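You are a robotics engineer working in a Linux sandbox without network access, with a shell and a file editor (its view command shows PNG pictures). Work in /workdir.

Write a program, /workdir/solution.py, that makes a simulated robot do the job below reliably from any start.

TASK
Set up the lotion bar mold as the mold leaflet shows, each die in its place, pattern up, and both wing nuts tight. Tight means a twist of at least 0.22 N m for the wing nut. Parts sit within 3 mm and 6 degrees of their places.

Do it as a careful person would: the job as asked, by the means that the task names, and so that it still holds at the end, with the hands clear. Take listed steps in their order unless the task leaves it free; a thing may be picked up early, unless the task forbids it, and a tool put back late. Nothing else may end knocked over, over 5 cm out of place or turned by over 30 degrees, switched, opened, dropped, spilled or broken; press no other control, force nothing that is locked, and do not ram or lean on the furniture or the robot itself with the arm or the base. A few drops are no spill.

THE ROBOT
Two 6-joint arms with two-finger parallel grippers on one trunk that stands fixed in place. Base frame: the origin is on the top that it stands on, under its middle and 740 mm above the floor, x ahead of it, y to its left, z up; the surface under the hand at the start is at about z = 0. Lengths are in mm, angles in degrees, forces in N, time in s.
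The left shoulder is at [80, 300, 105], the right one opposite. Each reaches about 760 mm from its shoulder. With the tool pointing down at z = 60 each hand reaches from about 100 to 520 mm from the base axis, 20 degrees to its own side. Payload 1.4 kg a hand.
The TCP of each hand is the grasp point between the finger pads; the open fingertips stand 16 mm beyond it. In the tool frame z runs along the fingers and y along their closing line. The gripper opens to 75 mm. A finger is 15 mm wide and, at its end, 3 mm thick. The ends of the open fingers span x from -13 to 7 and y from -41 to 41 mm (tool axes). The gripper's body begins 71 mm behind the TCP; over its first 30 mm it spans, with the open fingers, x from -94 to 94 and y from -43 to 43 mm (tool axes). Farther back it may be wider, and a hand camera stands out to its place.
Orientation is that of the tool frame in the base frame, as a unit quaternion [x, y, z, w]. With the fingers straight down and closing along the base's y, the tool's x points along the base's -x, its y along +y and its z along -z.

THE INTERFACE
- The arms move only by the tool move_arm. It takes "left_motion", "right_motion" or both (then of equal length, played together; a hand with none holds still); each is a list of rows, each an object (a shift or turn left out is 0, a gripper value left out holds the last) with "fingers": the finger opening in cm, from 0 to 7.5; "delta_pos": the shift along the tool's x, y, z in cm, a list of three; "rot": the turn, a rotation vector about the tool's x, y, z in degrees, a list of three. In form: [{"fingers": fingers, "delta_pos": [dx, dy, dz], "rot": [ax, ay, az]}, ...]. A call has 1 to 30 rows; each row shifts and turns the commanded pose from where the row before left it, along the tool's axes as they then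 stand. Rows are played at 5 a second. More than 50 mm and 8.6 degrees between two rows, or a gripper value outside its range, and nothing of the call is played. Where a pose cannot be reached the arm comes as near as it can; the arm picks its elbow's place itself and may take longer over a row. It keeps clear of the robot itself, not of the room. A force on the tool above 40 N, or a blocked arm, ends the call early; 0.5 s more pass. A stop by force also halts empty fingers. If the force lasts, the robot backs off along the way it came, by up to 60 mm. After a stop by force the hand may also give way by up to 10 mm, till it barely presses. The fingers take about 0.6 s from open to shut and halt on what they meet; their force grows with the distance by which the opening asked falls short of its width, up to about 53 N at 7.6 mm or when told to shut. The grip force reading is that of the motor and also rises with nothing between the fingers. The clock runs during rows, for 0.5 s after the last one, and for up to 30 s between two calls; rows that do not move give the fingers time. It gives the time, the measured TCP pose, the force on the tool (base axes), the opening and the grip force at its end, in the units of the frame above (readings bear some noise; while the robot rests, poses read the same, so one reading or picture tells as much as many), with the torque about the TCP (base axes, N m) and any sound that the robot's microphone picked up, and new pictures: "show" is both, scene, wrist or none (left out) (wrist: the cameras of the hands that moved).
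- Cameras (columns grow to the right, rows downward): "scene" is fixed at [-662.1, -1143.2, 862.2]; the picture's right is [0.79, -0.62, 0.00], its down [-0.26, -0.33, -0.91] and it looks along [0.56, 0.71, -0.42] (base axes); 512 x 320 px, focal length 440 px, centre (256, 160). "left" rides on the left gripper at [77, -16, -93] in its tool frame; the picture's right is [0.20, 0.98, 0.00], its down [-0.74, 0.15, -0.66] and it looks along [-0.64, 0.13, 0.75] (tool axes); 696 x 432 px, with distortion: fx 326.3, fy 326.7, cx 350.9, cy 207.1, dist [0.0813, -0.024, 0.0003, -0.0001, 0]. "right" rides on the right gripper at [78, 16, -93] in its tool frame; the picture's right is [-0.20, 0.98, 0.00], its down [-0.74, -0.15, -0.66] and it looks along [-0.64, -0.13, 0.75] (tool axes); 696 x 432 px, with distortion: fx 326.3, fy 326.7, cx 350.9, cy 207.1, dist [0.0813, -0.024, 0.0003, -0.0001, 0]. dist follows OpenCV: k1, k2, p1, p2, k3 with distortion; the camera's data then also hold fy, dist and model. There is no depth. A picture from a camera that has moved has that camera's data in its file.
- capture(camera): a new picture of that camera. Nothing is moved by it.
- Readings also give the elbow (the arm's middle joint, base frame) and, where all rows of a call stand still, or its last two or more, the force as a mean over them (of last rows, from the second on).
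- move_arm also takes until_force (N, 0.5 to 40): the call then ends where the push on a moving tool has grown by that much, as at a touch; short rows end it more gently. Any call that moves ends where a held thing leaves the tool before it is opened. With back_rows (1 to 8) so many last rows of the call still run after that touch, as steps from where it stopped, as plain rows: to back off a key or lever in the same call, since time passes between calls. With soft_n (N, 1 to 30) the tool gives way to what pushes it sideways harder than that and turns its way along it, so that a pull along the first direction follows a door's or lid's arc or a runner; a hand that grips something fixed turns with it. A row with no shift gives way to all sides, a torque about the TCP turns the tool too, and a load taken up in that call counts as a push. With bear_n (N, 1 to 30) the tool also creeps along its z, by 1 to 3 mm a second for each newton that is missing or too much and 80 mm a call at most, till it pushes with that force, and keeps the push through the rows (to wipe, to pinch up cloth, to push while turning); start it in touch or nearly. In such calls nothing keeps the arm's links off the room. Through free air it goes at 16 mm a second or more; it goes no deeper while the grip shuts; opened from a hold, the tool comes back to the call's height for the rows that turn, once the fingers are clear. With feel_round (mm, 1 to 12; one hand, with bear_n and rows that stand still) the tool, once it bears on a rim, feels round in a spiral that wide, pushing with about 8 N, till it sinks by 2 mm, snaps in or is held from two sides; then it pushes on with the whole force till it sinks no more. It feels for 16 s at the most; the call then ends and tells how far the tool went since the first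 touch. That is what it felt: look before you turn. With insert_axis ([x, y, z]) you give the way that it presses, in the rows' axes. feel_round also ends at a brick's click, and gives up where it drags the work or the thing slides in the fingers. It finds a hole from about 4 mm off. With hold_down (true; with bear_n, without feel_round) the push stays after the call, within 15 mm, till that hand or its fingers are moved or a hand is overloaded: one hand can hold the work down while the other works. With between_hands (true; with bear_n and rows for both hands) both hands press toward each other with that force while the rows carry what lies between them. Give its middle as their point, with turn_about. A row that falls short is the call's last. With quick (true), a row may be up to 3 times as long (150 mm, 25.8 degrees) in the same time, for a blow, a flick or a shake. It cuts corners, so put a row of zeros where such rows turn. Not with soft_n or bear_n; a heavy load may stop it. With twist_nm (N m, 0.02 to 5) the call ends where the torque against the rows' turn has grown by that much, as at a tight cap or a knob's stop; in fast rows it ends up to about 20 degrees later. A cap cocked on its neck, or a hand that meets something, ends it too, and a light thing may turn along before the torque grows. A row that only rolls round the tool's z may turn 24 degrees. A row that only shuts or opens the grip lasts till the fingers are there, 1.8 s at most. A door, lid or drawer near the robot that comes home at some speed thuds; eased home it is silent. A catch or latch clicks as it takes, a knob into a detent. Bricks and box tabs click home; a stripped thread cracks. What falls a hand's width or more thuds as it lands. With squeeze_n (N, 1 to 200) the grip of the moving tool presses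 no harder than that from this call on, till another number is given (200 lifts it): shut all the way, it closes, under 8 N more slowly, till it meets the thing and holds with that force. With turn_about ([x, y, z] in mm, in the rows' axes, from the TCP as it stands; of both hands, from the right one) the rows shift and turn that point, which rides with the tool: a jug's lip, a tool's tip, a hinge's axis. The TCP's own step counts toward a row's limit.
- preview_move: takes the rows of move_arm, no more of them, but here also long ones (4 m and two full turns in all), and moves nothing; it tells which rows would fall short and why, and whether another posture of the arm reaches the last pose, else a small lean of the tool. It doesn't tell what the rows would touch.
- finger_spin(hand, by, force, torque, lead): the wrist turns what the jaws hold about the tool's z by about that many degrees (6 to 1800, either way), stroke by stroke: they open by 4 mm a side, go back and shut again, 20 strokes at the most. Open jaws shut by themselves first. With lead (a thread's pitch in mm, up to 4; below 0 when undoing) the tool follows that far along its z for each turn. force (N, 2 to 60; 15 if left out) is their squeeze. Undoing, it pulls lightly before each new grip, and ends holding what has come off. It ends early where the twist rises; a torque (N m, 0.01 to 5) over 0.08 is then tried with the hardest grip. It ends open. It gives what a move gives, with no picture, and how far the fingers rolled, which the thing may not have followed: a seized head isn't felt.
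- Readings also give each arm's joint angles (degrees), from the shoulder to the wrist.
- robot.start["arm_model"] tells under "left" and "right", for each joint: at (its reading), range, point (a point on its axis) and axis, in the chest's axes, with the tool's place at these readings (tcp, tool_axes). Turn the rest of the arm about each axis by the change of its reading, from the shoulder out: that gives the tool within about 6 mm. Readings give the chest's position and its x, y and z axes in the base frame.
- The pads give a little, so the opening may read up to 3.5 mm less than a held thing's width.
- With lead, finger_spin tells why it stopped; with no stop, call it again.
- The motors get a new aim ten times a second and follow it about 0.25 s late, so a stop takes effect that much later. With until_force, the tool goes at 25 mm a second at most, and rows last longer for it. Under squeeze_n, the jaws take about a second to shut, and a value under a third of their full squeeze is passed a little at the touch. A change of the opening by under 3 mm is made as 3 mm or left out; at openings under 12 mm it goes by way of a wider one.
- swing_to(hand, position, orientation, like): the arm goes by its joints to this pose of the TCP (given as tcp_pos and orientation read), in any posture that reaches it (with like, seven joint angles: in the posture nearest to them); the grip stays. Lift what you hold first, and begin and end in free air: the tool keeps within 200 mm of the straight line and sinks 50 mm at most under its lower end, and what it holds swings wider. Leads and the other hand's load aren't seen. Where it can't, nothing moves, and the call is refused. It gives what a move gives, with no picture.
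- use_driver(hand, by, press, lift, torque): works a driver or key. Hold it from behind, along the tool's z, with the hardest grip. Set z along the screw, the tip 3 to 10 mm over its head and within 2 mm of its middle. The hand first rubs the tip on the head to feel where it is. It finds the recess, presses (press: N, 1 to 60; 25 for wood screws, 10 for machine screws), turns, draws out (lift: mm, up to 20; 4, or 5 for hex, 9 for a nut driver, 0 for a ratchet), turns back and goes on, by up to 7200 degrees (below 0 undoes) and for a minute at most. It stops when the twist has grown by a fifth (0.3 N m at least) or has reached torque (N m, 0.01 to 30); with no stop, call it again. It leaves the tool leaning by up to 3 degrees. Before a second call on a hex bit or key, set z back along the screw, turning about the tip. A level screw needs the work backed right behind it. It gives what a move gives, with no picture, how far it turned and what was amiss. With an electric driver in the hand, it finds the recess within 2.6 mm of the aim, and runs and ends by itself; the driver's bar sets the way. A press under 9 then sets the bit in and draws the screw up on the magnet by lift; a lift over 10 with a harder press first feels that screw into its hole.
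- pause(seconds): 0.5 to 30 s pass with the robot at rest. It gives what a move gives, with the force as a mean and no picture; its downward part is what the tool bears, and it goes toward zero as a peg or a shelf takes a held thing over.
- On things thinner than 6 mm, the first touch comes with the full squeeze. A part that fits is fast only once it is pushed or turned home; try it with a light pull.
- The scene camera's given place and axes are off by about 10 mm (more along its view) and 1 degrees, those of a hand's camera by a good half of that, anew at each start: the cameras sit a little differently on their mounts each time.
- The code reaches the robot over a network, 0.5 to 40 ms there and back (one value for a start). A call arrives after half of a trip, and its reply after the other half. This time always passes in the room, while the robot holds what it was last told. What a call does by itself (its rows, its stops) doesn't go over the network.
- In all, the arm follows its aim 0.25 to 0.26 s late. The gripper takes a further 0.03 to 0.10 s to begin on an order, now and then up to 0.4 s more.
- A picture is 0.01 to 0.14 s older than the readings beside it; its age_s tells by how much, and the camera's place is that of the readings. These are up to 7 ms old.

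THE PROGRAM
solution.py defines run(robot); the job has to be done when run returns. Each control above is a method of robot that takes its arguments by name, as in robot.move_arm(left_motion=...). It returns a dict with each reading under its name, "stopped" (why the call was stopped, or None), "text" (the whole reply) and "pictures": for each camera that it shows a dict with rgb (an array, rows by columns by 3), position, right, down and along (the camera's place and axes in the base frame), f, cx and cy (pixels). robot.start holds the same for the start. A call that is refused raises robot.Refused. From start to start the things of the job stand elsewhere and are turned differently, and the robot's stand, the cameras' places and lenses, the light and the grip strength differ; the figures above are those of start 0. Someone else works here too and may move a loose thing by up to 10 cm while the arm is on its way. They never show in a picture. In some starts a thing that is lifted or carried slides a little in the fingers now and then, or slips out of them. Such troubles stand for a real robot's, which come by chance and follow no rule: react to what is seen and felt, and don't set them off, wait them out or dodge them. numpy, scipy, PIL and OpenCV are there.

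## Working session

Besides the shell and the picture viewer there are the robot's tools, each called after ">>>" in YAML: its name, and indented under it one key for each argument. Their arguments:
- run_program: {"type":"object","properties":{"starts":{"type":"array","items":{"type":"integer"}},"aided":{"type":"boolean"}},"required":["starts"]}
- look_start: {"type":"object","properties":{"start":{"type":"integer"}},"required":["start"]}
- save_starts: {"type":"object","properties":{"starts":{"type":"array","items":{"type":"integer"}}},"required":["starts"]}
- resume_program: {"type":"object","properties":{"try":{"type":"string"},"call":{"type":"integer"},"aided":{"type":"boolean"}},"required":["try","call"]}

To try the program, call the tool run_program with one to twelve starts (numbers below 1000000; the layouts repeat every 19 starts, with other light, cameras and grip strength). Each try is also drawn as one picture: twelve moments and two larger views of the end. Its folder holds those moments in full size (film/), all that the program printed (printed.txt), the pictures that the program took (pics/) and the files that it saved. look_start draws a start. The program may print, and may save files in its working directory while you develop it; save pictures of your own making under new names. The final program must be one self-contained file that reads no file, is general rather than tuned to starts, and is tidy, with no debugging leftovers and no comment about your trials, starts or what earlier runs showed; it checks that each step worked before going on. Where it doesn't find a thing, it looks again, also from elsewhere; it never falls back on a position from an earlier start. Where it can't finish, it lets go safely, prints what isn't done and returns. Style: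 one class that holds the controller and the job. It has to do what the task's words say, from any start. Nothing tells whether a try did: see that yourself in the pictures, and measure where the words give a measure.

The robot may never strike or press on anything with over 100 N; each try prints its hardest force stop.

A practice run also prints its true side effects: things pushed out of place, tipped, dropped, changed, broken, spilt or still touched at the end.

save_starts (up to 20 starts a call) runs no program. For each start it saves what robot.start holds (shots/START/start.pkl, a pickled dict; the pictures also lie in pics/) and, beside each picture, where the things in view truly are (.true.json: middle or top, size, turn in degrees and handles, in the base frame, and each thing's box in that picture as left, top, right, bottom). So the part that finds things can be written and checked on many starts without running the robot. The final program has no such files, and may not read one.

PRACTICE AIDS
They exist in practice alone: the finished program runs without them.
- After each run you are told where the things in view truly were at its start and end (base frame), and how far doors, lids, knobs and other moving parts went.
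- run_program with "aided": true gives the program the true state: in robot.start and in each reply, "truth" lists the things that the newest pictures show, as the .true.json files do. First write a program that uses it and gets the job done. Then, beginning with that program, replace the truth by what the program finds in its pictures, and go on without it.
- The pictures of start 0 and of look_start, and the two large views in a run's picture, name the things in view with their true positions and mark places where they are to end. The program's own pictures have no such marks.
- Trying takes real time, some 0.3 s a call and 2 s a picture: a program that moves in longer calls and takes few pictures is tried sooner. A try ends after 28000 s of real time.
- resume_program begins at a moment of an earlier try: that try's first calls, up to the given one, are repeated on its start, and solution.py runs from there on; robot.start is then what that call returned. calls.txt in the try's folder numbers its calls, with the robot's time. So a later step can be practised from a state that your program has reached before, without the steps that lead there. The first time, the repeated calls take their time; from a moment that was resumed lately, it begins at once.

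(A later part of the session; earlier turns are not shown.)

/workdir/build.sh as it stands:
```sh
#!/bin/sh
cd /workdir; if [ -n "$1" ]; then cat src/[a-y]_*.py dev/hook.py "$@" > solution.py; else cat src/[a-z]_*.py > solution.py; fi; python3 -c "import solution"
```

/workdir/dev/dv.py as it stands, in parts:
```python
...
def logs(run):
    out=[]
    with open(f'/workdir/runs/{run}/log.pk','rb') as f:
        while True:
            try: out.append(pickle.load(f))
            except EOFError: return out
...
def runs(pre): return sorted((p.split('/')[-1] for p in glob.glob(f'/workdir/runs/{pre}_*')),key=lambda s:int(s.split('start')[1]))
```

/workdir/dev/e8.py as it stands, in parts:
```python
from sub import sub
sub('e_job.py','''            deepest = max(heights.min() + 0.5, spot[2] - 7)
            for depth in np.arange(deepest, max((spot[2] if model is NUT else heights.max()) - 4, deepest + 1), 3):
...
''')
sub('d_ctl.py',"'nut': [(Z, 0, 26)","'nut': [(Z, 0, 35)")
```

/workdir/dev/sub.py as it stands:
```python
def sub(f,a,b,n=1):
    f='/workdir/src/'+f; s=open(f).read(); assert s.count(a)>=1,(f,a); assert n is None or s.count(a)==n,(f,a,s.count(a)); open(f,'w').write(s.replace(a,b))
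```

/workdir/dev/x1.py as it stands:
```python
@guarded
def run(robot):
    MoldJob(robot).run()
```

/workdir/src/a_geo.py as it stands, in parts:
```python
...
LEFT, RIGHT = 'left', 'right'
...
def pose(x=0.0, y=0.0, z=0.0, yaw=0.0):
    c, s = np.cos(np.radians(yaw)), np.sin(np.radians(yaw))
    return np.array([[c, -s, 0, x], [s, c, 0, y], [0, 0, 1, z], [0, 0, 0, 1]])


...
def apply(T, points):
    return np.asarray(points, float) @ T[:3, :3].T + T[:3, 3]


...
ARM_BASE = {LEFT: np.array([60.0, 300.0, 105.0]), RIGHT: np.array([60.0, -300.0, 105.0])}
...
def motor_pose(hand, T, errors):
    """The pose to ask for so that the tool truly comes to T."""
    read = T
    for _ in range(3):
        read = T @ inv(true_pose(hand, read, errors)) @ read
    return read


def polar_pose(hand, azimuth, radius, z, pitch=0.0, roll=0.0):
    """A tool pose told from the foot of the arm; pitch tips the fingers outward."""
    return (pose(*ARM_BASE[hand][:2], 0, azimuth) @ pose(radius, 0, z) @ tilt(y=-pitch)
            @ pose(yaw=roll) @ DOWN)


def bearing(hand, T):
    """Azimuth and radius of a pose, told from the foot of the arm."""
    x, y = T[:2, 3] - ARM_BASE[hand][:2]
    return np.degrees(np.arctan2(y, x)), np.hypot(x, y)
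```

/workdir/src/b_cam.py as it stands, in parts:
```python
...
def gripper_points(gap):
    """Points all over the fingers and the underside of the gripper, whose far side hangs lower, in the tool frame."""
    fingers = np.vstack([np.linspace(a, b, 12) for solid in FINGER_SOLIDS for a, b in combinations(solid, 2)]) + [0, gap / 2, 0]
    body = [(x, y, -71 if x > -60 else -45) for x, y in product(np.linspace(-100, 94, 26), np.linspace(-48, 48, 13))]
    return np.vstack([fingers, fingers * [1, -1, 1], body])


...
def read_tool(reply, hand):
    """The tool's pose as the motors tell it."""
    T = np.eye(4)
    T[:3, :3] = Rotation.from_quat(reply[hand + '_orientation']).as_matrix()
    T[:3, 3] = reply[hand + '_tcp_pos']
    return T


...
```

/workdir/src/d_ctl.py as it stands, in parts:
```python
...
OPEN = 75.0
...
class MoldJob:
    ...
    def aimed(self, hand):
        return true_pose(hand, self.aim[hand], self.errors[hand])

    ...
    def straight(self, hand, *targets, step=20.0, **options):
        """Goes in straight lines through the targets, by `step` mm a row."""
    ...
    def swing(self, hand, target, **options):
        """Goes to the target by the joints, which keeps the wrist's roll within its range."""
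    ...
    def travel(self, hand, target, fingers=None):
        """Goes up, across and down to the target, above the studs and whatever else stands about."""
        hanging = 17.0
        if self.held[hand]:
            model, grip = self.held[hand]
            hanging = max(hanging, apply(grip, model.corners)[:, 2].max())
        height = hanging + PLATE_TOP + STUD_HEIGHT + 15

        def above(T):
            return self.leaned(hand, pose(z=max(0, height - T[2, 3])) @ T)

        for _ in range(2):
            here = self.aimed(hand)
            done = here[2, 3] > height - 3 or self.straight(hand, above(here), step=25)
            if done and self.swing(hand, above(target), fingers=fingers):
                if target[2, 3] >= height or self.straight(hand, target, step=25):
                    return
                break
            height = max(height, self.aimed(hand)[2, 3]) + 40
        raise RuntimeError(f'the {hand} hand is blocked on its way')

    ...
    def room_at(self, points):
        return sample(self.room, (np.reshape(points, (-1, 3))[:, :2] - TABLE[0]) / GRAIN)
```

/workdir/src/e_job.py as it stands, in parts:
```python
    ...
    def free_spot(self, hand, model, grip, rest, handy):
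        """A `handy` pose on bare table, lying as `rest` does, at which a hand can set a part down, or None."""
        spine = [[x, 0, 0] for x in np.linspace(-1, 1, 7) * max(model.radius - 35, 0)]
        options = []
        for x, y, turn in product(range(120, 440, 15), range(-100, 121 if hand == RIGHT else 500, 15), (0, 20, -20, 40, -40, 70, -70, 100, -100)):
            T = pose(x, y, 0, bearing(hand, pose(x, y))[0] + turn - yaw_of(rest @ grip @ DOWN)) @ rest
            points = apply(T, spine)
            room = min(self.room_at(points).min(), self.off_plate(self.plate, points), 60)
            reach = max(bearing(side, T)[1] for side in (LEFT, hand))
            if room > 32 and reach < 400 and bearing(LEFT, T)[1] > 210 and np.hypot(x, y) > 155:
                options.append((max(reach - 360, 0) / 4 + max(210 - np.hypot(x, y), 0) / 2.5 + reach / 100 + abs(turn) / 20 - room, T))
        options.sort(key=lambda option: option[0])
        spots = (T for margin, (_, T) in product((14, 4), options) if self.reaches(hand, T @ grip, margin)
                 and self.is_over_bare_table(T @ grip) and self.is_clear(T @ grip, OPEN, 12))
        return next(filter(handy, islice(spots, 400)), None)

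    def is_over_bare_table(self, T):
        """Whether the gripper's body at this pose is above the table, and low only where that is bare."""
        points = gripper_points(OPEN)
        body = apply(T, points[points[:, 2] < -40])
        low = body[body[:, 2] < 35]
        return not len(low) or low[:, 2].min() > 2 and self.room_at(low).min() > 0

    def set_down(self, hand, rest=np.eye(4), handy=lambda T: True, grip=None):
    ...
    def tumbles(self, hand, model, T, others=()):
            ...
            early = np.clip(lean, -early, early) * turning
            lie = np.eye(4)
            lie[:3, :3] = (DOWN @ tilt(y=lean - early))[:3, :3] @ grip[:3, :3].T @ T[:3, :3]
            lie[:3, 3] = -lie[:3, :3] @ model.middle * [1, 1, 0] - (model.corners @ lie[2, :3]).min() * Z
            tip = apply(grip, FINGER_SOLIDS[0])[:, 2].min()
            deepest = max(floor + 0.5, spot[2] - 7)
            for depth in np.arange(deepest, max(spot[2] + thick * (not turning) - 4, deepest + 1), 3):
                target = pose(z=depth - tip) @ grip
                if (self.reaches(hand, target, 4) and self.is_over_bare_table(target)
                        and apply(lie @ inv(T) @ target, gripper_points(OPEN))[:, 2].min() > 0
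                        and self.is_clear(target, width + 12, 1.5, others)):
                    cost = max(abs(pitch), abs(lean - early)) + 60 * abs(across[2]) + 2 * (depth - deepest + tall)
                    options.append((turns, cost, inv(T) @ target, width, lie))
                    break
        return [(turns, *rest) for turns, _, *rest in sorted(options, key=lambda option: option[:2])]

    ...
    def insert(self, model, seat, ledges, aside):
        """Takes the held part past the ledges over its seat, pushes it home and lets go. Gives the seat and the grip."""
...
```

```bash
cd /workdir/dev && cat > a_.py <<'EOF'
from rp import *
for run,a,b in ('039_start26',202,212),('039_start26',362,369),('038_start26',1096,1106),('039_start25',417,426),('039_start25',219,223):
    print(run)
    for d in logs(run):
        if a<=d['n']<=b and d['call']!='capture':
            T=read_tool(d,LEFT); print(d['n'],T[:3,3],'z',T[:3,2],'x',T[:3,0],'J',np.round(d['left_joint angles']),d['left_finger_gap'],[v[:90] for k,v in d.items() if k.startswith('left hand')],(d['stopped'] or '')[30:60])
EOF
python3 a_.py | cut -c1-240
```

```text
039_start26
202 [209.8 147.4  27.7] z [ 0.33 -0.33 -0.88] x [-0.64  0.61 -0.47] J [ 46. -27.   0. 149.  30.  90.   2.] 33.9 [] 
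203 [210.8 144.7  26.5] z [ 0.34 -0.34 -0.88] x [-0.63  0.61 -0.48] J [ 46. -26.   0. 149.  29.  90.   2.] 33.9 [] 
204 [210.4 145.2  26.8] z [ 0.34 -0.33 -0.88] x [-0.64  0.61 -0.48] J [ 46. -27.   0. 149.  29.  90.   2.] 33.9 [] 
205 [210.  145.4  26.1] z [ 0.34 -0.33 -0.88] x [-0.63  0.61 -0.48] J [ 46. -27.   0. 150.  29.  90.   2.] 55.7 [] 
206 [205.1 151.   38.4] z [ 0.34 -0.33 -0.88] x [-0.64  0.61 -0.48] J [ 46. -30.   0. 148.  33.  90.   2.] 55.7 ["row 2 (row 2: the arm would meet the robot's body; short by 3.0 mm and 0.0 degrees)"] 
207 [205.6 150.6  42.3] z [ 0.34 -0.34 -0.88] x [-0.63  0.61 -0.48] J [ 46. -30.   0. 147.  34.  90.   2.] 55.7 ["row 1 (row 1: the arm would meet the robot's body; short by 16.0 mm and 0.0 degrees)"] 
208 [205.6 150.6  42.3] z [ 0.34 -0.34 -0.88] x [-0.63  0.61 -0.48] J [ 46. -30.   0. 147.  34.  90.   2.] 55.7 ["row 1 (row 1: the arm would meet the robot's body; short by 22.0 mm and 0.0 degrees)"] 
209 [208.5 150.  114.5] z [ 0.34 -0.34 -0.88] x [-0.64  0.61 -0.48] J [ 45. -31.   0. 131.  51.  90.   1.] 55.7 [] 
210 [321.2 168.2 149. ] z [ 0.06 -0.   -1.  ] x [-0.91  0.42 -0.05] J [27. 12.  0. 86. 80. 91.  2.] 55.7 [] 
212 [285.6 341.8 149.7] z [ 0.04  0.04 -1.  ] x [-0.97 -0.22 -0.05] J [-10.  -2.   0. 101.  79.  92.   3.] 55.7 [] 
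039_start26
362 [209.5 144.9  29.2] z [ 0.34 -0.34 -0.88] x [-0.64  0.6  -0.48] J [ 46. -27.   0. 149.  30.  91.   2.] 33.9 [] 
363 [212.8 141.6  28.2] z [ 0.35 -0.35 -0.87] x [-0.63  0.6  -0.5 ] J [ 46. -27.   0. 150.  28.  91.   2.] 33.9 [] 
364 [211.2 142.8  29. ] z [ 0.35 -0.34 -0.87] x [-0.63  0.6  -0.49] J [ 46. -27.   0. 149.  28.  91.   2.] 33.9 [] 
365 [209.4 145.3  28. ] z [ 0.34 -0.34 -0.88] x [-0.64  0.61 -0.48] J [ 46. -27.   0. 149.  29.  91.   2.] 56.0 [] 
366 [203.1 149.8  40.7] z [ 0.33 -0.33 -0.88] x [-0.64  0.61 -0.47] J [ 46. -30.   0. 148.  34.  91.   2.] 56.0 ["row 3 (row 3: the arm would meet the robot's body; short by 8.0 mm and 0.0 degrees)"] 
367 [203.3 149.8  41.6] z [ 0.33 -0.33 -0.88] x [-0.64  0.61 -0.47] J [ 46. -30.   0. 148.  34.  91.   2.] 56.0 ["row 1 (row 1: the arm would meet the robot's body; short by 24.0 mm and 0.0 degrees)"] 
368 [203.3 149.8  41.7] z [ 0.33 -0.33 -0.88] x [-0.64  0.61 -0.47] J [ 46. -30.   0. 147.  34.  91.   2.] 56.0 ["row 1 (row 1: the arm would meet the robot's body; short by 23.0 mm and 0.0 degrees)"] 
369 [203.3 149.8  41.7] z [ 0.33 -0.33 -0.88] x [-0.64  0.61 -0.47] J [ 46. -30.   0. 147.  34.  91.   2.] 56.0 ["row 1 (row 1: the arm would meet the robot's body; short by 24.0 mm and 0.0 degrees)"] 
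038_start26
1096 [190.4 126.2  44.6] z [ 0.09 -0.46 -0.88] x [-0.3   0.83 -0.46] J [ 46. -24.   0. 143.  37.  75. -22.] 62.1 [] 
1097 [184.3 136.   41. ] z [ 0.11 -0.44 -0.89] x [-0.28  0.85 -0.45] J [ 47. -27.   0. 145.  38.  78. -22.] 62.1 [] 
1098 [184.2 135.9  40.9] z [ 0.11 -0.44 -0.89] x [-0.28  0.85 -0.45] J [ 47. -27.   0. 145.  38.  78. -22.] 62.1 ["row 1 (row 1: the arm would meet the robot's body; short by 4.0 mm and 0.0 degrees)"] 
1099 [184.2 135.9  40.9] z [ 0.11 -0.44 -0.89] x [-0.28  0.85 -0.45] J [ 47. -27.   0. 145.  38.  78. -22.] 62.1 ["row 1 (row 1: the arm would meet the robot's body; short by 4.0 mm and 0.0 degrees)"] 
1100 [184.2 136.   40.9] z [ 0.11 -0.44 -0.89] x [-0.28  0.85 -0.45] J [ 47. -27.   0. 145.  38.  78. -22.] 62.1 ["row 1 (row 1: the arm would meet the robot's body; short by 4.0 mm and 0.0 degrees)"] 
1101 [181.9 136.5  23.1] z [ 0.11 -0.44 -0.89] x [-0.28  0.85 -0.45] J [ 48. -26.   0. 149.  33.  78. -22.] 62.1 [] 
1102 [181.9 136.6  23.1] z [ 0.11 -0.44 -0.89] x [-0.28  0.85 -0.45] J [ 48. -26.   0. 149.  33.  78. -22.] 62.1 [] 
1103 [182.1 136.1  23.1] z [ 0.11 -0.44 -0.89] x [-0.28  0.85 -0.45] J [ 48. -26.   0. 149.  33.  78. -22.] 47.6 [] 
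1104 [182.5 136.1  37.9] z [ 0.11 -0.44 -0.89] x [-0.28  0.85 -0.45] J [ 48. -27.   0. 146.  37.  78. -22.] 47.6 ["row 4 (row 4: the arm would meet the robot's body; short by 5.0 mm and 0.0 degrees)"] 
1106 [181.5 136.2 128.1] z [ 0.11 -0.44 -0.89] x [-0.28  0.85 -0.45] J [ 48. -29.   0. 126.  58.  78. -21.] 47.6 [] 
039_start25
417 [219.4   2.  147.9] z [ 0.   -0.04 -1.  ] x [-0.22  0.98 -0.04] J [ 63.  23.   0.  72.  84.  89. -14.] 5.0 [] 
418 [195.1 565.  153.2] z [-0.01  0.05 -1.  ] x [-0.5  -0.87 -0.04] J [-62.  14.   0.  83.  82.  92.  -2.] 5.0 [] 
419 [116.5 581.7 154.4] z [-0.03  0.04 -1.  ] x [-0.22 -0.98 -0.03] J [-77.  12.   0.  84.  82.  92.   0.] 5.0 [] the arm was blocked; the comma
420 [118.3 582.3 194.2] z [-0.01  0.14 -0.99] x [-0.22 -0.97 -0.14] J [-77.   8.   0.  79.  85.  92.   0.] 5.0 [] 
421 [113.3 585.6 195.1] z [-0.01  0.15 -0.99] x [-0.2  -0.97 -0.15] J [-78.   8.   0.  79.  85.  92.   0.] 5.0 [] 
422 [110.2 588.5  54.3] z [-0.02  0.06 -1.  ] x [-0.2  -0.98 -0.05] J [-79.  13.   0. 105.  58.  92.  -1.] 5.0 [] 
423 [110.2 588.2  53.1] z [-0.02  0.05 -1.  ] x [-0.2  -0.98 -0.04] J [-79.  14.   0. 105.  58.  92.  -0.] 59.8 [] 
424 [110.1 585.   78.4] z [-0.03  0.04 -1.  ] x [-0.2  -0.98 -0.03] J [-79.  13.   0. 101.  65.  92.  -0.] 59.8 [] 
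425 [110.4 581.3 103.1] z [-0.03  0.02 -1.  ] x [-0.2  -0.98 -0.02] J [-79.  12.   0.  96.  71.  92.  -0.] 59.8 [] the arm was blocked; the comma
426 [110.8 578.1 143.2] z [-0.03  0.01 -1.  ] x [-0.2  -0.98 -0.01] J [-78.  12.   0.  87.  80.  92.   0.] 59.8 [] the arm was blocked; the comma
039_start25
219 [136.1   3.8  23.1] z [-0.32  0.31 -0.9 ] x [-0.56  0.7   0.44] J [68. 43.  0. 79. 82. 80. 15.] 47.8 [] 
220 [135.1   5.1  22.9] z [-0.31  0.32 -0.89] x [-0.56  0.7   0.44] J [68. 43.  0. 79. 83. 80. 15.] 34.1 [] 
221 [136.3   4.   52.8] z [-0.31  0.31 -0.9 ] x [-0.56  0.71  0.43] J [68. 40.  0. 76. 88. 80. 15.] 34.1 ['row 7 (row 7: joint 4 at its end (1 is at the shoulder); short by 7.0 mm and 0.0 degrees)'] 
223 [139.7   5.5 138.1] z [-0.23 -0.01 -0.97] x [-0.59  0.8   0.13] J [66. 20.  0. 80. 85. 78. 13.] 34.1 [] 
```

```bash
cd /workdir/dev && cat > a_.py <<'EOF'
from rp import *
rows=[]
for run in runs('033')+runs('039')+['038_start26']:
    for d in logs(run):
        if d['call']=='move_arm':
            h=LEFT if 'left_motion' in d['kw'] else RIGHT; T=read_tool(d,h); p=apply(T,gripper_points(75.)); r=norm(p[:,:2]-ARM_BASE[h][:2],axis=1); i=r.argmin()
            rows.append((run[:3]=='033',any('body' in str(v) for k,v in d.items() if k.startswith(h+' hand')),r[i],p[i,2],d[h+'_joint angles'][3]))
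R=np.array(rows,float)
print('halts',R[R[:,1]==1][:,2:].round().tolist())
for lo in range(40,260,20):
    for w in 1,0:
        s=R[(R[:,0]==w)&(R[:,1]==0)&(R[:,3]>=lo)&(R[:,3]<lo+20)]
        if len(s): print(lo,'job' if w else 'drop',np.sort(s[:,2])[:3].round(),s[:,4].max(),end=' | ')
    print()
EOF
python3 a_.py | cut -c1-240
```

```text
halts [[91.0, 56.0, 148.0], [92.0, 60.0, 147.0], [92.0, 60.0, 147.0], [91.0, 59.0, 148.0], [91.0, 60.0, 148.0], [91.0, 60.0, 147.0], [91.0, 60.0, 147.0], [91.0, 60.0, 147.0], [91.0, 60.0, 147.0], [91.0, 60.0, 147.0], [91.0, 60.0, 147.0], [9
40 drop [79. 79. 80.] 168.3 | 
60 job [100. 100. 101.] 141.6 | 60 drop [77. 79. 81.] 147.6 | 
80 job [78. 79. 79.] 147.3 | 80 drop [79. 79. 80.] 147.0 | 
100 job [68. 69. 76.] 144.3 | 100 drop [77. 80. 80.] 143.6 | 
120 job [79. 85. 85.] 134.9 | 120 drop [78. 80. 83.] 140.4 | 
140 job [37. 38. 38.] 131.5 | 140 drop [38. 40. 47.] 130.9 | 
160 job [76. 79. 95.] 128.0 | 160 drop [80. 80. 83.] 127.1 | 
180 job [56. 58. 70.] 125.3 | 180 drop [56. 72. 77.] 122.0 | 
200 job [48. 49. 49.] 114.3 | 200 drop [40. 40. 40.] 114.2 | 
220 job [29. 29. 30.] 114.6 | 220 drop [36. 37. 37.] 115.4 | 
240 job [76. 76. 77.] 104.2 | 240 drop [85. 85. 86.] 103.4 | 
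```

```bash
cd /workdir/dev && sed -i 's/p=apply(T,gripper_points(75.))/p=apply(T,[[77,16*MIRROR[h],-93]])/' a_.py && python3 a_.py | cut -c1-400
```

```text
halts [[98.0, 84.0, 148.0], [99.0, 87.0, 147.0], [99.0, 87.0, 147.0], [99.0, 86.0, 148.0], [99.0, 87.0, 148.0], [99.0, 87.0, 147.0], [99.0, 87.0, 147.0], [99.0, 87.0, 147.0], [99.0, 88.0, 147.0], [99.0, 88.0, 147.0], [99.0, 88.0, 147.0], [99.0, 87.0, 147.0], [99.0, 89.0, 145.0], [99.0, 89.0, 145.0], [99.0, 89.0, 145.0], [98.0, 86.0, 146.0]]
40 drop [105. 108. 108.] 170.7 | 
60 drop [98. 98. 98.] 167.7 | 
80 drop [96. 96. 96.] 147.8 | 
100 job [123. 123. 124.] 147.3 | 100 drop [97. 97. 97.] 147.6 | 
120 job [103. 104. 123.] 144.3 | 120 drop [ 97.  98. 101.] 143.6 | 
140 job [ 96. 125. 127.] 141.9 | 140 drop [ 97. 101. 104.] 141.8 | 
160 job [47. 48. 54.] 131.5 | 160 drop [48. 50. 54.] 139.1 | 
180 job [ 48.  65. 127.] 130.7 | 180 drop [ 99. 100. 101.] 134.7 | 
200 job [74. 77. 96.] 128.0 | 200 drop [75. 93. 97.] 127.1 | 
220 job [69. 70. 71.] 114.3 | 220 drop [124. 128. 133.] 125.9 | 
240 job [46. 46. 47.] 114.6 | 240 drop [48. 50. 50.] 122.0 | 
```

```bash
cd /workdir/dev && cat > /tmp/ed.py <<'EOF'
import sys; sys.path.insert(0,'/workdir/dev')
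from sub import sub
sub('e_job.py','''    def is_over_bare_table(self, T):
        """Whether the gripper's body at this pose is above the table, and low only where that is bare."""
        points = gripper_points(OPEN)
        body = apply(T, points[points[:, 2] < -40])
        low = body[body[:, 2] < 35]
        return not len(low) or low[:, 2].min() > 2 and self.room_at(low).min() > 0
''','''    def has_room(self, hand, T):
        """Whether the gripper's body at this pose keeps off its own arm's foot, and is low only over bare table."""
        points = gripper_points(OPEN)
        body = apply(T, points[points[:, 2] < -40])
        low = body[body[:, 2] < 35]
        return (bearing(hand, T @ self.mount[hand])[1] > 120
                and (not len(low) or low[:, 2].min() > 2 and self.room_at(low).min() > 0))
''')
sub('e_job.py','self.is_over_bare_table(T @ grip)','self.has_room(hand, T @ grip)')
sub('e_job.py','self.is_over_bare_table(target)','self.has_room(hand, target)')
sub('d_ctl.py','''        for _ in range(2):
            here = self.aimed(hand)
            done = here[2, 3] > height - 3 or self.straight(hand, above(here), step=25)
            if done and self.swing(hand, above(target), fingers=fingers):
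                if target[2, 3] >= height or self.straight(hand, target, step=25):
                    return
                break
            height = max(height, self.aimed(hand)[2, 3]) + 40
        raise''','''        for _ in range(3):
            here = self.aimed(hand)
            if here[2, 3] < height - 3 and not self.straight(hand, above(here), step=25):
                azimuth, radius = bearing(hand, here)
                if radius < 260:  # the camera may be under the shoulder
                    self.straight(hand, pose(*apply(pose(yaw=azimuth), [15, 0, 10])) @ self.aimed(hand))
            elif not self.swing(hand, above(target), fingers=fingers):
                height = max(height, self.aimed(hand)[2, 3]) + 30
            elif target[2, 3] >= height or self.straight(hand, target, step=25):
                return
            else:
                break
        raise''')
EOF
python3 /tmp/ed.py; cd ..; ./build.sh dev/x1.py
```

```text
(no output)
```

>>> run_program:
  starts: [19,21,22,26,27,28,29,30,31,32]
  aided: true

```text
start 19: the program ran to its end; ended at 771 s after 637 calls; force stops 1, the hardest at 68 N; side effects: none; picture: runs/040_start19/film.png
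truly, at the start (base frame, mm): mold plate middle [310.0, 244.0, 43.0], turned -21.0 degrees; honeycomb die middle [242.0, -175.0, 12.0], turned -74.0 degrees; flower die middle [266.0, -259.0, 12.0], turned -74.0 degrees; leaf die middle [218.0, -90.0, 12.0], turned -74.0 degrees; grooved side wall middle [251.0, 583.0, 28.0], turned -112.0 degrees; grooved side wall middle [316.0, 557.0, 28.0], turned -112.0 degrees; divider middle [369.0, -36.0, 25.0], turned -74.0 degrees; divider middle [387.0, -99.0, 25.0], turned -74.0 degrees; divider middle [405.0, -163.0, 25.0], turned -74.0 degrees; divider middle [423.0, -226.0, 25.0], turned -74.0 degrees; clamp frame middle [400.0, 523.0, 19.0], turned -112.0 degrees; mold die tray middle [319.0, -153.0, 7.0], turned -74.0 degrees; mold wall tray middle [330.0, 552.0, 8.0], turned -112.0 degrees; mold leaflet middle [625.0, 495.0, 133.0], turned -90.0 degrees; stick leaflet middle [637.0, -20.0, 133.0], turned -90.0 degrees; box leaflet middle [637.0, -620.0, 133.0], turned -90.0 degrees
truly, at the end (base frame, mm): mold plate middle [343.0, 196.0, 43.0], turned 76.0 degrees; honeycomb die middle [330.0, 141.0, 24.0], turned -103.0 degrees; flower die middle [343.0, 196.0, 24.0], turned -103.0 degrees; leaf die middle [356.0, 250.0, 24.0], turned -104.0 degrees; grooved side wall middle [366.0, 190.0, 34.0], turned 76.0 degrees; grooved side wall middle [270.0, 183.0, 15.0], turned -104.0 degrees; divider middle [369.0, -36.0, 25.0], turned -74.0 degrees; divider middle [387.0, -99.0, 25.0], turned -74.0 degrees; divider middle [405.0, -163.0, 25.0], turned -74.0 degrees; divider middle [423.0, -226.0, 25.0], turned -74.0 degrees; clamp frame middle [400.0, 523.0, 19.0], turned -112.0 degrees; wing nut middle [300.0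, -106.0, 16.0], turned -74.0 degrees; wing nut middle [327.0, -202.0, 16.0], turned -74.0 degrees; mold die tray middle [319.0, -153.0, 7.0], turned -74.0 degrees; mold wall tray middle [330.0, 552.0, 8.0], turned -112.0 degrees; mold leaflet middle [625.0, 495.0, 133.0], turned -90.0 degrees
Not done: the wall has slipped out of the left hand. Not in place: wall, divider, divider, divider, divider, frame, wing nut, wing nut. The wing nuts are not tight.

start 21: the program ran to its end; ended at 1487 s after 1218 calls; force stops 0; side effects: none; picture: runs/040_start21/film.png
truly, at the start (base frame, mm): mold plate middle [371.0, 74.0, 43.0], turned 169.0 degrees; honeycomb die middle [238.0, -203.0, 12.0], turned -104.0 degrees; flower die middle [216.0, -288.0, 12.0], turned -104.0 degrees; leaf die middle [259.0, -118.0, 12.0], turned -104.0 degrees; grooved side wall middle [249.0, 430.0, 28.0], turned -91.0 degrees; grooved side wall middle [319.0, 429.0, 28.0], turned -91.0 degrees; divider middle [417.0, -147.0, 25.0], turned -104.0 degrees; divider middle [401.0, -211.0, 25.0], turned -104.0 degrees; divider middle [384.0, -275.0, 25.0], turned -104.0 degrees; divider middle [368.0, -339.0, 25.0], turned -104.0 degrees; clamp frame middle [409.0, 427.0, 19.0], turned -91.0 degrees; wing nut middle [323.0, -173.0, 16.0], turned -104.0 degrees; wing nut middle [298.0, -270.0, 16.0], turned -104.0 degrees; mold die tray middle [315.0, -223.0, 7.0], turned -104.0 degrees; mold wall tray middle [334.0, 429.0, 8.0], turned -91.0 degrees; mold leaflet middle [629.0, 339.0, 133.0], turned -90.0 degrees
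truly, at the end (base frame, mm): mold plate middle [346.0, 121.0, 43.0], turned -134.0 degrees; honeycomb die middle [385.0, 162.0, 24.0], turned 46.0 degrees; flower die middle [346.0, 121.0, 24.0], turned 46.0 degrees; leaf die middle [307.0, 81.0, 24.0], turned -134.0 degrees; grooved side wall middle [363.0, 105.0, 34.0], turned 46.0 degrees; grooved side wall middle [329.0, 138.0, 34.0], turned -134.0 degrees; divider middle [366.0, 142.0, 37.0], turned 47.0 degrees; divider middle [405.0, 182.0, 37.0], turned 47.0 degrees; clamp frame middle [346.0, 121.0, 61.0], turned -134.0 degrees; wing nut middle [270.0, 42.0, 75.0], turned -90.0 degrees; wing nut middle [422.0, 201.0, 75.0], turned -97.0 degrees; mold die tray middle [315.0, -223.0, 7.0], turned -104.0 degrees; mold wall tray middle [334.0, 429.0, 8.0], turned -91.0 degrees; mold leaflet middle [629.0, 339.0, 133.0], turned -90.0 degrees; stick leaflet middle [637.0, -120.0, 133.0], turned -90.0 degrees
The mold is set up and both wing nuts are tight.

start 22: the program ran to its end; ended at 1006 s after 888 calls; force stops 0; side effects: none; picture: runs/040_start22/film.png
truly, at the start (base frame, mm): mold plate middle [334.0, 129.0, 43.0], turned 22.0 degrees; honeycomb die middle [219.0, -239.0, 12.0], turned -89.0 degrees; flower die middle [221.0, -327.0, 12.0], turned -89.0 degrees; leaf die middle [217.0, -151.0, 12.0], turned -89.0 degrees; grooved side wall middle [260.0, 481.0, 28.0], turned -108.0 degrees; grooved side wall middle [326.0, 459.0, 28.0], turned -108.0 degrees; divider middle [377.0, -137.0, 25.0], turned -89.0 degrees; divider middle [378.0, -203.0, 25.0], turned -89.0 degrees; divider middle [380.0, -269.0, 25.0], turned -89.0 degrees; divider middle [381.0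, -335.0, 25.0], turned -89.0 degrees; clamp frame middle [411.0, 431.0, 19.0], turned -108.0 degrees; wing nut middle [293.0, -187.0, 16.0], turned -89.0 degrees; wing nut middle [295.0, -287.0, 16.0], turned -89.0 degrees; mold die tray middle [299.0, -237.0, 7.0], turned -89.0 degrees; mold wall tray middle [340.0, 454.0, 8.0], turned -108.0 degrees; mold leaflet middle [637.0, 330.0, 133.0], turned -90.0 degrees
truly, at the end (base frame, mm): mold plate middle [300.0, 167.0, 43.0], turned 48.0 degrees; honeycomb die middle [263.0, 126.0, 24.0], turned -132.0 degrees; flower die middle [300.0, 167.0, 24.0], turned -132.0 degrees; leaf die middle [338.0, 209.0, 24.0], turned 47.0 degrees; grooved side wall middle [318.0, 152.0, 34.0], turned 48.0 degrees; grooved side wall middle [215.0, -14.0, 23.0], turned 158.0 degrees; divider middle [377.0, -137.0, 25.0], turned -89.0 degrees; divider middle [378.0, -203.0, 25.0], turned -89.0 degrees; divider middle [380.0, -269.0, 25.0], turned -89.0 degrees; divider middle [381.0, -335.0, 25.0], turned -89.0 degrees; clamp frame middle [411.0, 432.0, 19.0], turned -108.0 degrees; wing nut middle [293.0, -187.0, 16.0], turned -89.0 degrees; wing nut middle [295.0, -287.0, 16.0], turned -89.0 degrees; mold die tray middle [299.0, -237.0, 7.0], turned -89.0 degrees; mold wall tray middle [340.0, 456.0, 8.0], turned -108.0 degrees; mold leaflet middle [637.0, 330.0, 133.0], turned -90.0 degrees
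Not done: the wall does not sit in its place. Not in place: wall, divider, divider, divider, divider, frame, wing nut, wing nut. The wing nuts are not tight.

start 26: the program ran to its end; ended at 1420 s after 1093 calls; force stops 0; side effects: none; picture: runs/040_start26/film.png
truly, at the start (base frame, mm): mold plate middle [291.0, 100.0, 43.0], turned -97.0 degrees; honeycomb die middle [237.0, -229.0, 12.0], turned -84.0 degrees; flower die middle [247.0, -317.0, 12.0], turned -84.0 degrees; leaf die middle [227.0, -142.0, 12.0], turned -84.0 degrees; grooved side wall middle [274.0, 474.0, 28.0], turned -103.0 degrees; grooved side wall middle [342.0, 458.0, 28.0], turned -103.0 degrees; divider middle [385.0, -113.0, 25.0], turned -84.0 degrees; divider middle [392.0, -179.0, 25.0], turned -84.0 degrees; divider middle [400.0, -244.0, 25.0], turned -84.0 degrees; divider middle [407.0, -310.0, 25.0], turned -84.0 degrees; clamp frame middle [430.0, 437.0, 19.0], turned -103.0 degrees; wing nut middle [306.0, -171.0, 16.0], turned -84.0 degrees; wing nut middle [317.0, -271.0, 16.0], turned -84.0 degrees; mold die tray middle [317.0, -220.0, 7.0], turned -84.0 degrees; mold wall tray middle [357.0, 454.0, 8.0], turned -103.0 degrees; mold leaflet middle [637.0, 330.0, 133.0], turned -90.0 degrees
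truly, at the end (base frame, mm): mold plate middle [337.0, 157.0, 43.0], turned -113.0 degrees; honeycomb die middle [359.0, 209.0, 24.0], turned -113.0 degrees; flower die middle [337.0, 157.0, 24.0], turned 67.0 degrees; leaf die middle [316.0, 106.0, 24.0], turned -113.0 degrees; grooved side wall middle [316.0, 167.0, 34.0], turned -113.0 degrees; grooved side wall middle [359.0, 148.0, 34.0], turned 67.0 degrees; divider middle [304.0, 80.0, 37.0], turned 68.0 degrees; divider middle [326.0, 132.0, 37.0], turned 67.0 degrees; divider middle [348.0, 183.0, 37.0], turned 67.0 degrees; clamp frame middle [337.0, 157.0, 61.0], turned -113.0 degrees; wing nut middle [295.0, 56.0, 75.0], turned -71.0 degrees; wing nut middle [380.0, 259.0, 75.0], turned 99.0 degrees; mold die tray middle [317.0, -220.0, 7.0], turned -84.0 degrees; mold wall tray middle [357.0, 454.0, 8.0], turned -103.0 degrees; mold leaflet middle [637.0, 330.0, 133.0], turned -90.0 degrees; stick leaflet middle [637.0, -120.0, 133.0], turned -90.0 degrees
The mold is set up and both wing nuts are tight.

start 27: the program ran to its end; ended at 1343 s after 1096 calls; force stops 0; side effects: none; picture: runs/040_start27/film.png
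truly, at the start (base frame, mm): mold plate middle [266.0, 131.0, 43.0], turned -144.0 degrees; honeycomb die middle [256.0, -190.0, 12.0], turned -104.0 degrees; flower die middle [235.0, -275.0, 12.0], turned -104.0 degrees; leaf die middle [278.0, -104.0, 12.0], turned -104.0 degrees; grooved side wall middle [278.0, 471.0, 28.0], turned -102.0 degrees; grooved side wall middle [347.0, 457.0, 28.0], turned -102.0 degrees; divider middle [436.0, -133.0, 25.0], turned -104.0 degrees; divider middle [420.0, -197.0, 25.0], turned -104.0 degrees; divider middle [403.0, -261.0, 25.0], turned -104.0 degrees; divider middle [387.0, -325.0, 25.0], turned -104.0 degrees; clamp frame middle [435.0, 439.0, 19.0], turned -102.0 degrees; wing nut middle [341.0, -160.0, 16.0], turned -104.0 degrees; wing nut middle [317.0, -257.0, 16.0], turned -104.0 degrees; mold die tray middle [334.0, -209.0, 7.0], turned -104.0 degrees; mold wall tray middle [362.0, 454.0, 8.0], turned -102.0 degrees; mold leaflet middle [636.0, 345.0, 133.0], turned -90.0 degrees
truly, at the end (base frame, mm): mold plate middle [282.0, 174.0, 43.0], turned -129.0 degrees; honeycomb die middle [317.0, 218.0, 24.0], turned 51.0 degrees; flower die middle [282.0, 174.0, 24.0], turned 51.0 degrees; leaf die middle [247.0, 131.0, 24.0], turned -129.0 degrees; grooved side wall middle [264.0, 189.0, 34.0], turned -129.0 degrees; grooved side wall middle [300.0, 159.0, 34.0], turned 51.0 degrees; divider middle [334.0, 239.0, 37.0], turned -129.0 degrees; clamp frame middle [281.0, 174.0, 61.0], turned -129.0 degrees; wing nut middle [213.0, 89.0, 75.0], turned 86.0 degrees; wing nut middle [351.0, 260.0, 75.0], turned -111.0 degrees; mold die tray middle [334.0, -210.0, 7.0], turned -104.0 degrees; mold wall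 tray middle [362.0, 454.0, 8.0], turned -102.0 degrees; mold leaflet middle [636.0, 345.0, 133.0], turned -90.0 degrees; stick leaflet middle [637.0, -120.0, 133.0], turned -90.0 degrees
The mold is set up and both wing nuts are tight.

start 28: the program ran to its end; ended at 1437 s after 1136 calls; force stops 0; side effects: none; picture: runs/040_start28/film.png
truly, at the start (base frame, mm): mold plate middle [359.0, 164.0, 43.0], turned 27.0 degrees; honeycomb die middle [259.0, -165.0, 12.0], turned -74.0 degrees; flower die middle [283.0, -250.0, 12.0], turned -74.0 degrees; leaf die middle [236.0, -81.0, 12.0], turned -74.0 degrees; grooved side wall middle [271.0, 470.0, 28.0], turned -84.0 degrees; grooved side wall middle [341.0, 477.0, 28.0], turned -84.0 degrees; divider middle [387.0, -27.0, 25.0], turned -74.0 degrees; divider middle [404.0, -90.0, 25.0], turned -74.0 degrees; divider middle [422.0, -154.0, 25.0], turned -74.0 degrees; divider middle [440.0, -217.0, 25.0], turned -74.0 degrees; clamp frame middle [430.0, 487.0, 19.0], turned -84.0 degrees; wing nut middle [318.0, -97.0, 16.0], turned -74.0 degrees; wing nut middle [345.0, -193.0, 16.0], turned -74.0 degrees; mold die tray middle [336.0, -144.0, 7.0], turned -74.0 degrees; mold wall tray middle [356.0, 479.0, 8.0], turned -84.0 degrees; mold leaflet middle [627.0, 374.0, 133.0], turned -92.0 degrees
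truly, at the end (base frame, mm): mold plate middle [325.0, 188.0, 43.0], turned 58.0 degrees; honeycomb die middle [295.0, 141.0, 24.0], turned -122.0 degrees; flower die middle [324.0, 188.0, 24.0], turned -122.0 degrees; leaf die middle [354.0, 236.0, 24.0], turned 58.0 degrees; grooved side wall middle [345.0, 176.0, 34.0], turned 58.0 degrees; grooved side wall middle [305.0, 200.0, 34.0], turned -122.0 degrees; divider middle [310.0, 164.0, 37.0], turned 58.0 degrees; divider middle [370.0, 259.0, 37.0], turned 58.0 degrees; divider middle [340.0, 211.0, 37.0], turned 58.0 degrees; divider middle [280.0, 116.0, 37.0], turned 58.0 degrees; clamp frame middle [324.0, 188.0, 61.0], turned -122.0 degrees; wing nut middle [383.0, 281.0, 75.0], turned -90.0 degrees; wing nut middle [266.0, 94.0, 75.0], turned 88.0 degrees; mold wall tray middle [356.0, 479.0, 8.0], turned -84.0 degrees; mold die tray middle [336.0, -144.0, 7.0], turned -74.0 degrees; mold leaflet middle [627.0, 374.0, 133.0], turned -92.0 degrees
The mold is set up and both wing nuts are tight.

start 29: the program ran to its end; ended at 1019 s after 904 calls; force stops 0; side effects: none; picture: runs/040_start29/film.png
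truly, at the start (base frame, mm): mold plate middle [377.0, 133.0, 43.0], turned 34.0 degrees; honeycomb die middle [237.0, -183.0, 12.0], turned -94.0 degrees; flower die middle [232.0, -270.0, 12.0], turned -94.0 degrees; leaf die middle [243.0, -95.0, 12.0], turned -94.0 degrees; grooved side wall middle [220.0, 506.0, 28.0], turned -91.0 degrees; grooved side wall middle [290.0, 504.0, 28.0], turned -91.0 degrees; divider middle [403.0, -94.0, 25.0], turned -94.0 degrees; divider middle [399.0, -159.0, 25.0], turned -94.0 degrees; divider middle [395.0, -225.0, 25.0], turned -94.0 degrees; divider middle [391.0, -291.0, 25.0], turned -94.0 degrees; clamp frame middle [380.0, 502.0, 19.0], turned -91.0 degrees; wing nut middle [315.0, -137.0, 16.0], turned -94.0 degrees; wing nut middle [309.0, -237.0, 16.0], turned -94.0 degrees; mold die tray middle [317.0, -188.0, 7.0], turned -94.0 degrees; mold leaflet middle [637.0, 380.0, 133.0], turned -90.0 degrees; mold wall tray middle [305.0, 504.0, 8.0], turned -91.0 degrees
truly, at the end (base frame, mm): mold plate middle [360.0, 198.0, 43.0], turned 65.0 degrees; honeycomb die middle [336.0, 148.0, 24.0], turned -115.0 degrees; flower die middle [360.0, 198.0, 24.0], turned 65.0 degrees; leaf die middle [384.0, 249.0, 24.0], turned 64.0 degrees; grooved side wall middle [381.0, 189.0, 34.0], turned 65.0 degrees; grooved side wall middle [324.0, 189.0, 38.0], turned -116.0 degrees; divider middle [403.0, -94.0, 25.0], turned -94.0 degrees; divider middle [399.0, -159.0, 25.0], turned -94.0 degrees; divider middle [395.0, -225.0, 25.0], turned -94.0 degrees; divider middle [391.0, -291.0, 25.0], turned -94.0 degrees; clamp frame middle [380.0, 502.0, 19.0], turned -91.0 degrees; wing nut middle [315.0, -137.0, 16.0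], turned -94.0 degrees; wing nut middle [309.0, -237.0, 16.0], turned -94.0 degrees; mold die tray middle [317.0, -188.0, 7.0], turned -94.0 degrees; mold wall tray middle [305.0, 504.0, 8.0], turned -91.0 degrees; mold leaflet middle [637.0, 380.0, 133.0], turned -90.0 degrees
Not done: the wall does not sit in its place. Not in place: wall, divider, divider, divider, divider, frame, wing nut, wing nut. The wing nuts are not tight.

start 30: the program ran to its end; ended at 1300 s after 1030 calls; force stops 0; side effects: none; picture: runs/040_start30/film.png
truly, at the start (base frame, mm): mold plate middle [337.0, 156.0, 43.0], turned -158.0 degrees; honeycomb die middle [261.0, -197.0, 12.0], turned -109.0 degrees; flower die middle [232.0, -280.0, 12.0], turned -109.0 degrees; grooved side wall middle [225.0, 457.0, 28.0], turned -102.0 degrees; grooved side wall middle [293.0, 442.0, 28.0], turned -102.0 degrees; divider middle [445.0, -157.0, 25.0], turned -109.0 degrees; divider middle [423.0, -219.0, 25.0], turned -109.0 degrees; divider middle [401.0, -281.0, 25.0], turned -109.0 degrees; divider middle [379.0, -344.0, 25.0], turned -109.0 degrees; clamp frame middle [381.0, 423.0, 19.0], turned -102.0 degrees; wing nut middle [349.0, -175.0, 16.0], turned -109.0 degrees; wing nut middle [315.0, -269.0, 16.0], turned -109.0 degrees; mold die tray middle [337.0, -224.0, 7.0], turned -109.0 degrees; mold wall tray middle [308.0, 439.0, 8.0], turned -102.0 degrees; mold leaflet middle [599.0, 395.0, 133.0], turned -92.0 degrees; stick leaflet middle [637.0, -120.0, 133.0], turned -90.0 degrees
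truly, at the end (base frame, mm): mold plate middle [346.0, 128.0, 43.0], turned -129.0 degrees; honeycomb die middle [381.0, 172.0, 24.0], turned 51.0 degrees; grooved side wall middle [328.0, 142.0, 34.0], turned -129.0 degrees; grooved side wall middle [365.0, 113.0, 34.0], turned 51.0 degrees; divider middle [293.0, 63.0, 37.0], turned 51.0 degrees; divider middle [363.0, 150.0, 37.0], turned 52.0 degrees; divider middle [399.0, 194.0, 37.0], turned 52.0 degrees; clamp frame middle [346.0, 128.0, 61.0], turned -129.0 degrees; wing nut middle [277.0, 42.0, 75.0], turned -91.0 degrees; wing nut middle [415.0, 214.0, 75.0], turned -99.0 degrees; mold die tray middle [337.0, -224.0, 7.0], turned -109.0 degrees; mold wall tray middle [308.0, 439.0, 8.0], turned -102.0 degrees; mold leaflet middle [599.0, 395.0, 133.0], turned -92.0 degrees; stick leaflet middle [637.0, -120.0, 133.0], turned -90.0 degrees
The mold is set up and both wing nuts are tight.

start 31: the program ran to its end; ended at 1947 s after 1583 calls; force stops 0; side effects: none; picture: runs/040_start31/film.png
truly, at the start (base frame, mm): mold plate middle [371.0, 174.0, 43.0], turned -164.0 degrees; honeycomb die middle [266.0, -92.0, 12.0], turned -99.0 degrees; flower die middle [252.0, -179.0, 12.0], turned -99.0 degrees; leaf die middle [279.0, -5.0, 12.0], turned -99.0 degrees; grooved side wall middle [248.0, 603.0, 28.0], turned -117.0 degrees; grooved side wall middle [310.0, 571.0, 28.0], turned -117.0 degrees; divider middle [439.0, -19.0, 25.0], turned -99.0 degrees; divider middle [429.0, -84.0, 25.0], turned -99.0 degrees; divider middle [419.0, -149.0, 25.0], turned -99.0 degrees; divider middle [408.0, -215.0, 25.0], turned -99.0 degrees; clamp frame middle [390.0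, 529.0, 19.0], turned -117.0 degrees; wing nut middle [347.0, -54.0, 16.0], turned -99.0 degrees; wing nut middle [332.0, -153.0, 16.0], turned -99.0 degrees; mold die tray middle [345.0, -104.0, 7.0], turned -99.0 degrees; mold leaflet middle [625.0, 458.0, 133.0], turned -89.0 degrees; mold wall tray middle [324.0, 564.0, 8.0], turned -117.0 degrees
truly, at the end (base frame, mm): mold plate middle [319.0, 217.0, 43.0], turned -115.0 degrees; honeycomb die middle [344.0, 268.0, 24.0], turned 65.0 degrees; grooved side wall middle [341.0, 207.0, 34.0], turned 65.0 degrees; grooved side wall middle [298.0, 227.0, 34.0], turned -115.0 degrees; divider middle [355.0, 293.0, 37.0], turned 65.0 degrees; clamp frame middle [319.0, 217.0, 61.0], turned -115.0 degrees; wing nut middle [366.0, 316.0, 75.0], turned -96.0 degrees; mold die tray middle [345.0, -104.0, 7.0], turned -99.0 degrees; mold wall tray middle [312.0, 586.0, 8.0], turned -125.0 degrees; mold leaflet middle [625.0, 458.0, 133.0], turned -89.0 degrees; stick leaflet middle [637.0, -20.0, 133.0], turned -90.0 degrees
The mold is set up and both wing nuts are tight.

start 32: the program ran to its end; ended at 1510 s after 1164 calls; force stops 0; side effects: none; picture: runs/040_start32/film.png
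truly, at the start (base frame, mm): mold plate middle [342.0, 95.0, 43.0], turned -39.0 degrees; honeycomb die middle [249.0, -224.0, 12.0], turned -86.0 degrees; flower die middle [255.0, -312.0, 12.0], turned -86.0 degrees; leaf die middle [243.0, -137.0, 12.0], turned -86.0 degrees; grooved side wall middle [247.0, 435.0, 28.0], turned -75.0 degrees; grooved side wall middle [315.0, 453.0, 28.0], turned -75.0 degrees; divider middle [402.0, -115.0, 25.0], turned -86.0 degrees; divider middle [407.0, -181.0, 25.0], turned -86.0 degrees; divider middle [411.0, -246.0, 25.0], turned -86.0 degrees; divider middle [416.0, -312.0, 25.0], turned -86.0 degrees; clamp frame middle [402.0, 475.0, 19.0], turned -75.0 degrees; wing nut middle [321.0, -169.0, 16.0], turned -86.0 degrees; wing nut middle [327.0, -269.0, 16.0], turned -86.0 degrees; mold die tray middle [329.0, -219.0, 7.0], turned -86.0 degrees; mold wall tray middle [329.0, 456.0, 8.0], turned -75.0 degrees; mold leaflet middle [623.0, 322.0, 133.0], turned -88.0 degrees
truly, at the end (base frame, mm): mold plate middle [352.0, 148.0, 43.0], turned -110.0 degrees; honeycomb die middle [371.0, 200.0, 24.0], turned -110.0 degrees; flower die middle [352.0, 148.0, 24.0], turned 70.0 degrees; leaf die middle [333.0, 95.0, 24.0], turned -110.0 degrees; grooved side wall middle [329.0, 156.0, 34.0], turned -110.0 degrees; grooved side wall middle [374.0, 140.0, 34.0], turned 70.0 degrees; divider middle [322.0, 69.0, 37.0], turned 70.0 degrees; divider middle [342.0, 122.0, 37.0], turned 70.0 degrees; divider middle [380.0, 227.0, 37.0], turned 70.0 degrees; clamp frame middle [352.0, 148.0, 61.0], turned -110.0 degrees; wing nut middle [314.0, 45.0, 75.0], turned -66.0 degrees; wing nut middle [389.0, 251.0, 75.0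], turned 108.0 degrees; mold die tray middle [329.0, -219.0, 7.0], turned -86.0 degrees; mold wall tray middle [329.0, 456.0, 8.0], turned -75.0 degrees; mold leaflet middle [623.0, 322.0, 133.0], turned -88.0 degrees; stick leaflet middle [637.0, -120.0, 133.0], turned -90.0 degrees
The mold is set up and both wing nuts are tight.
```

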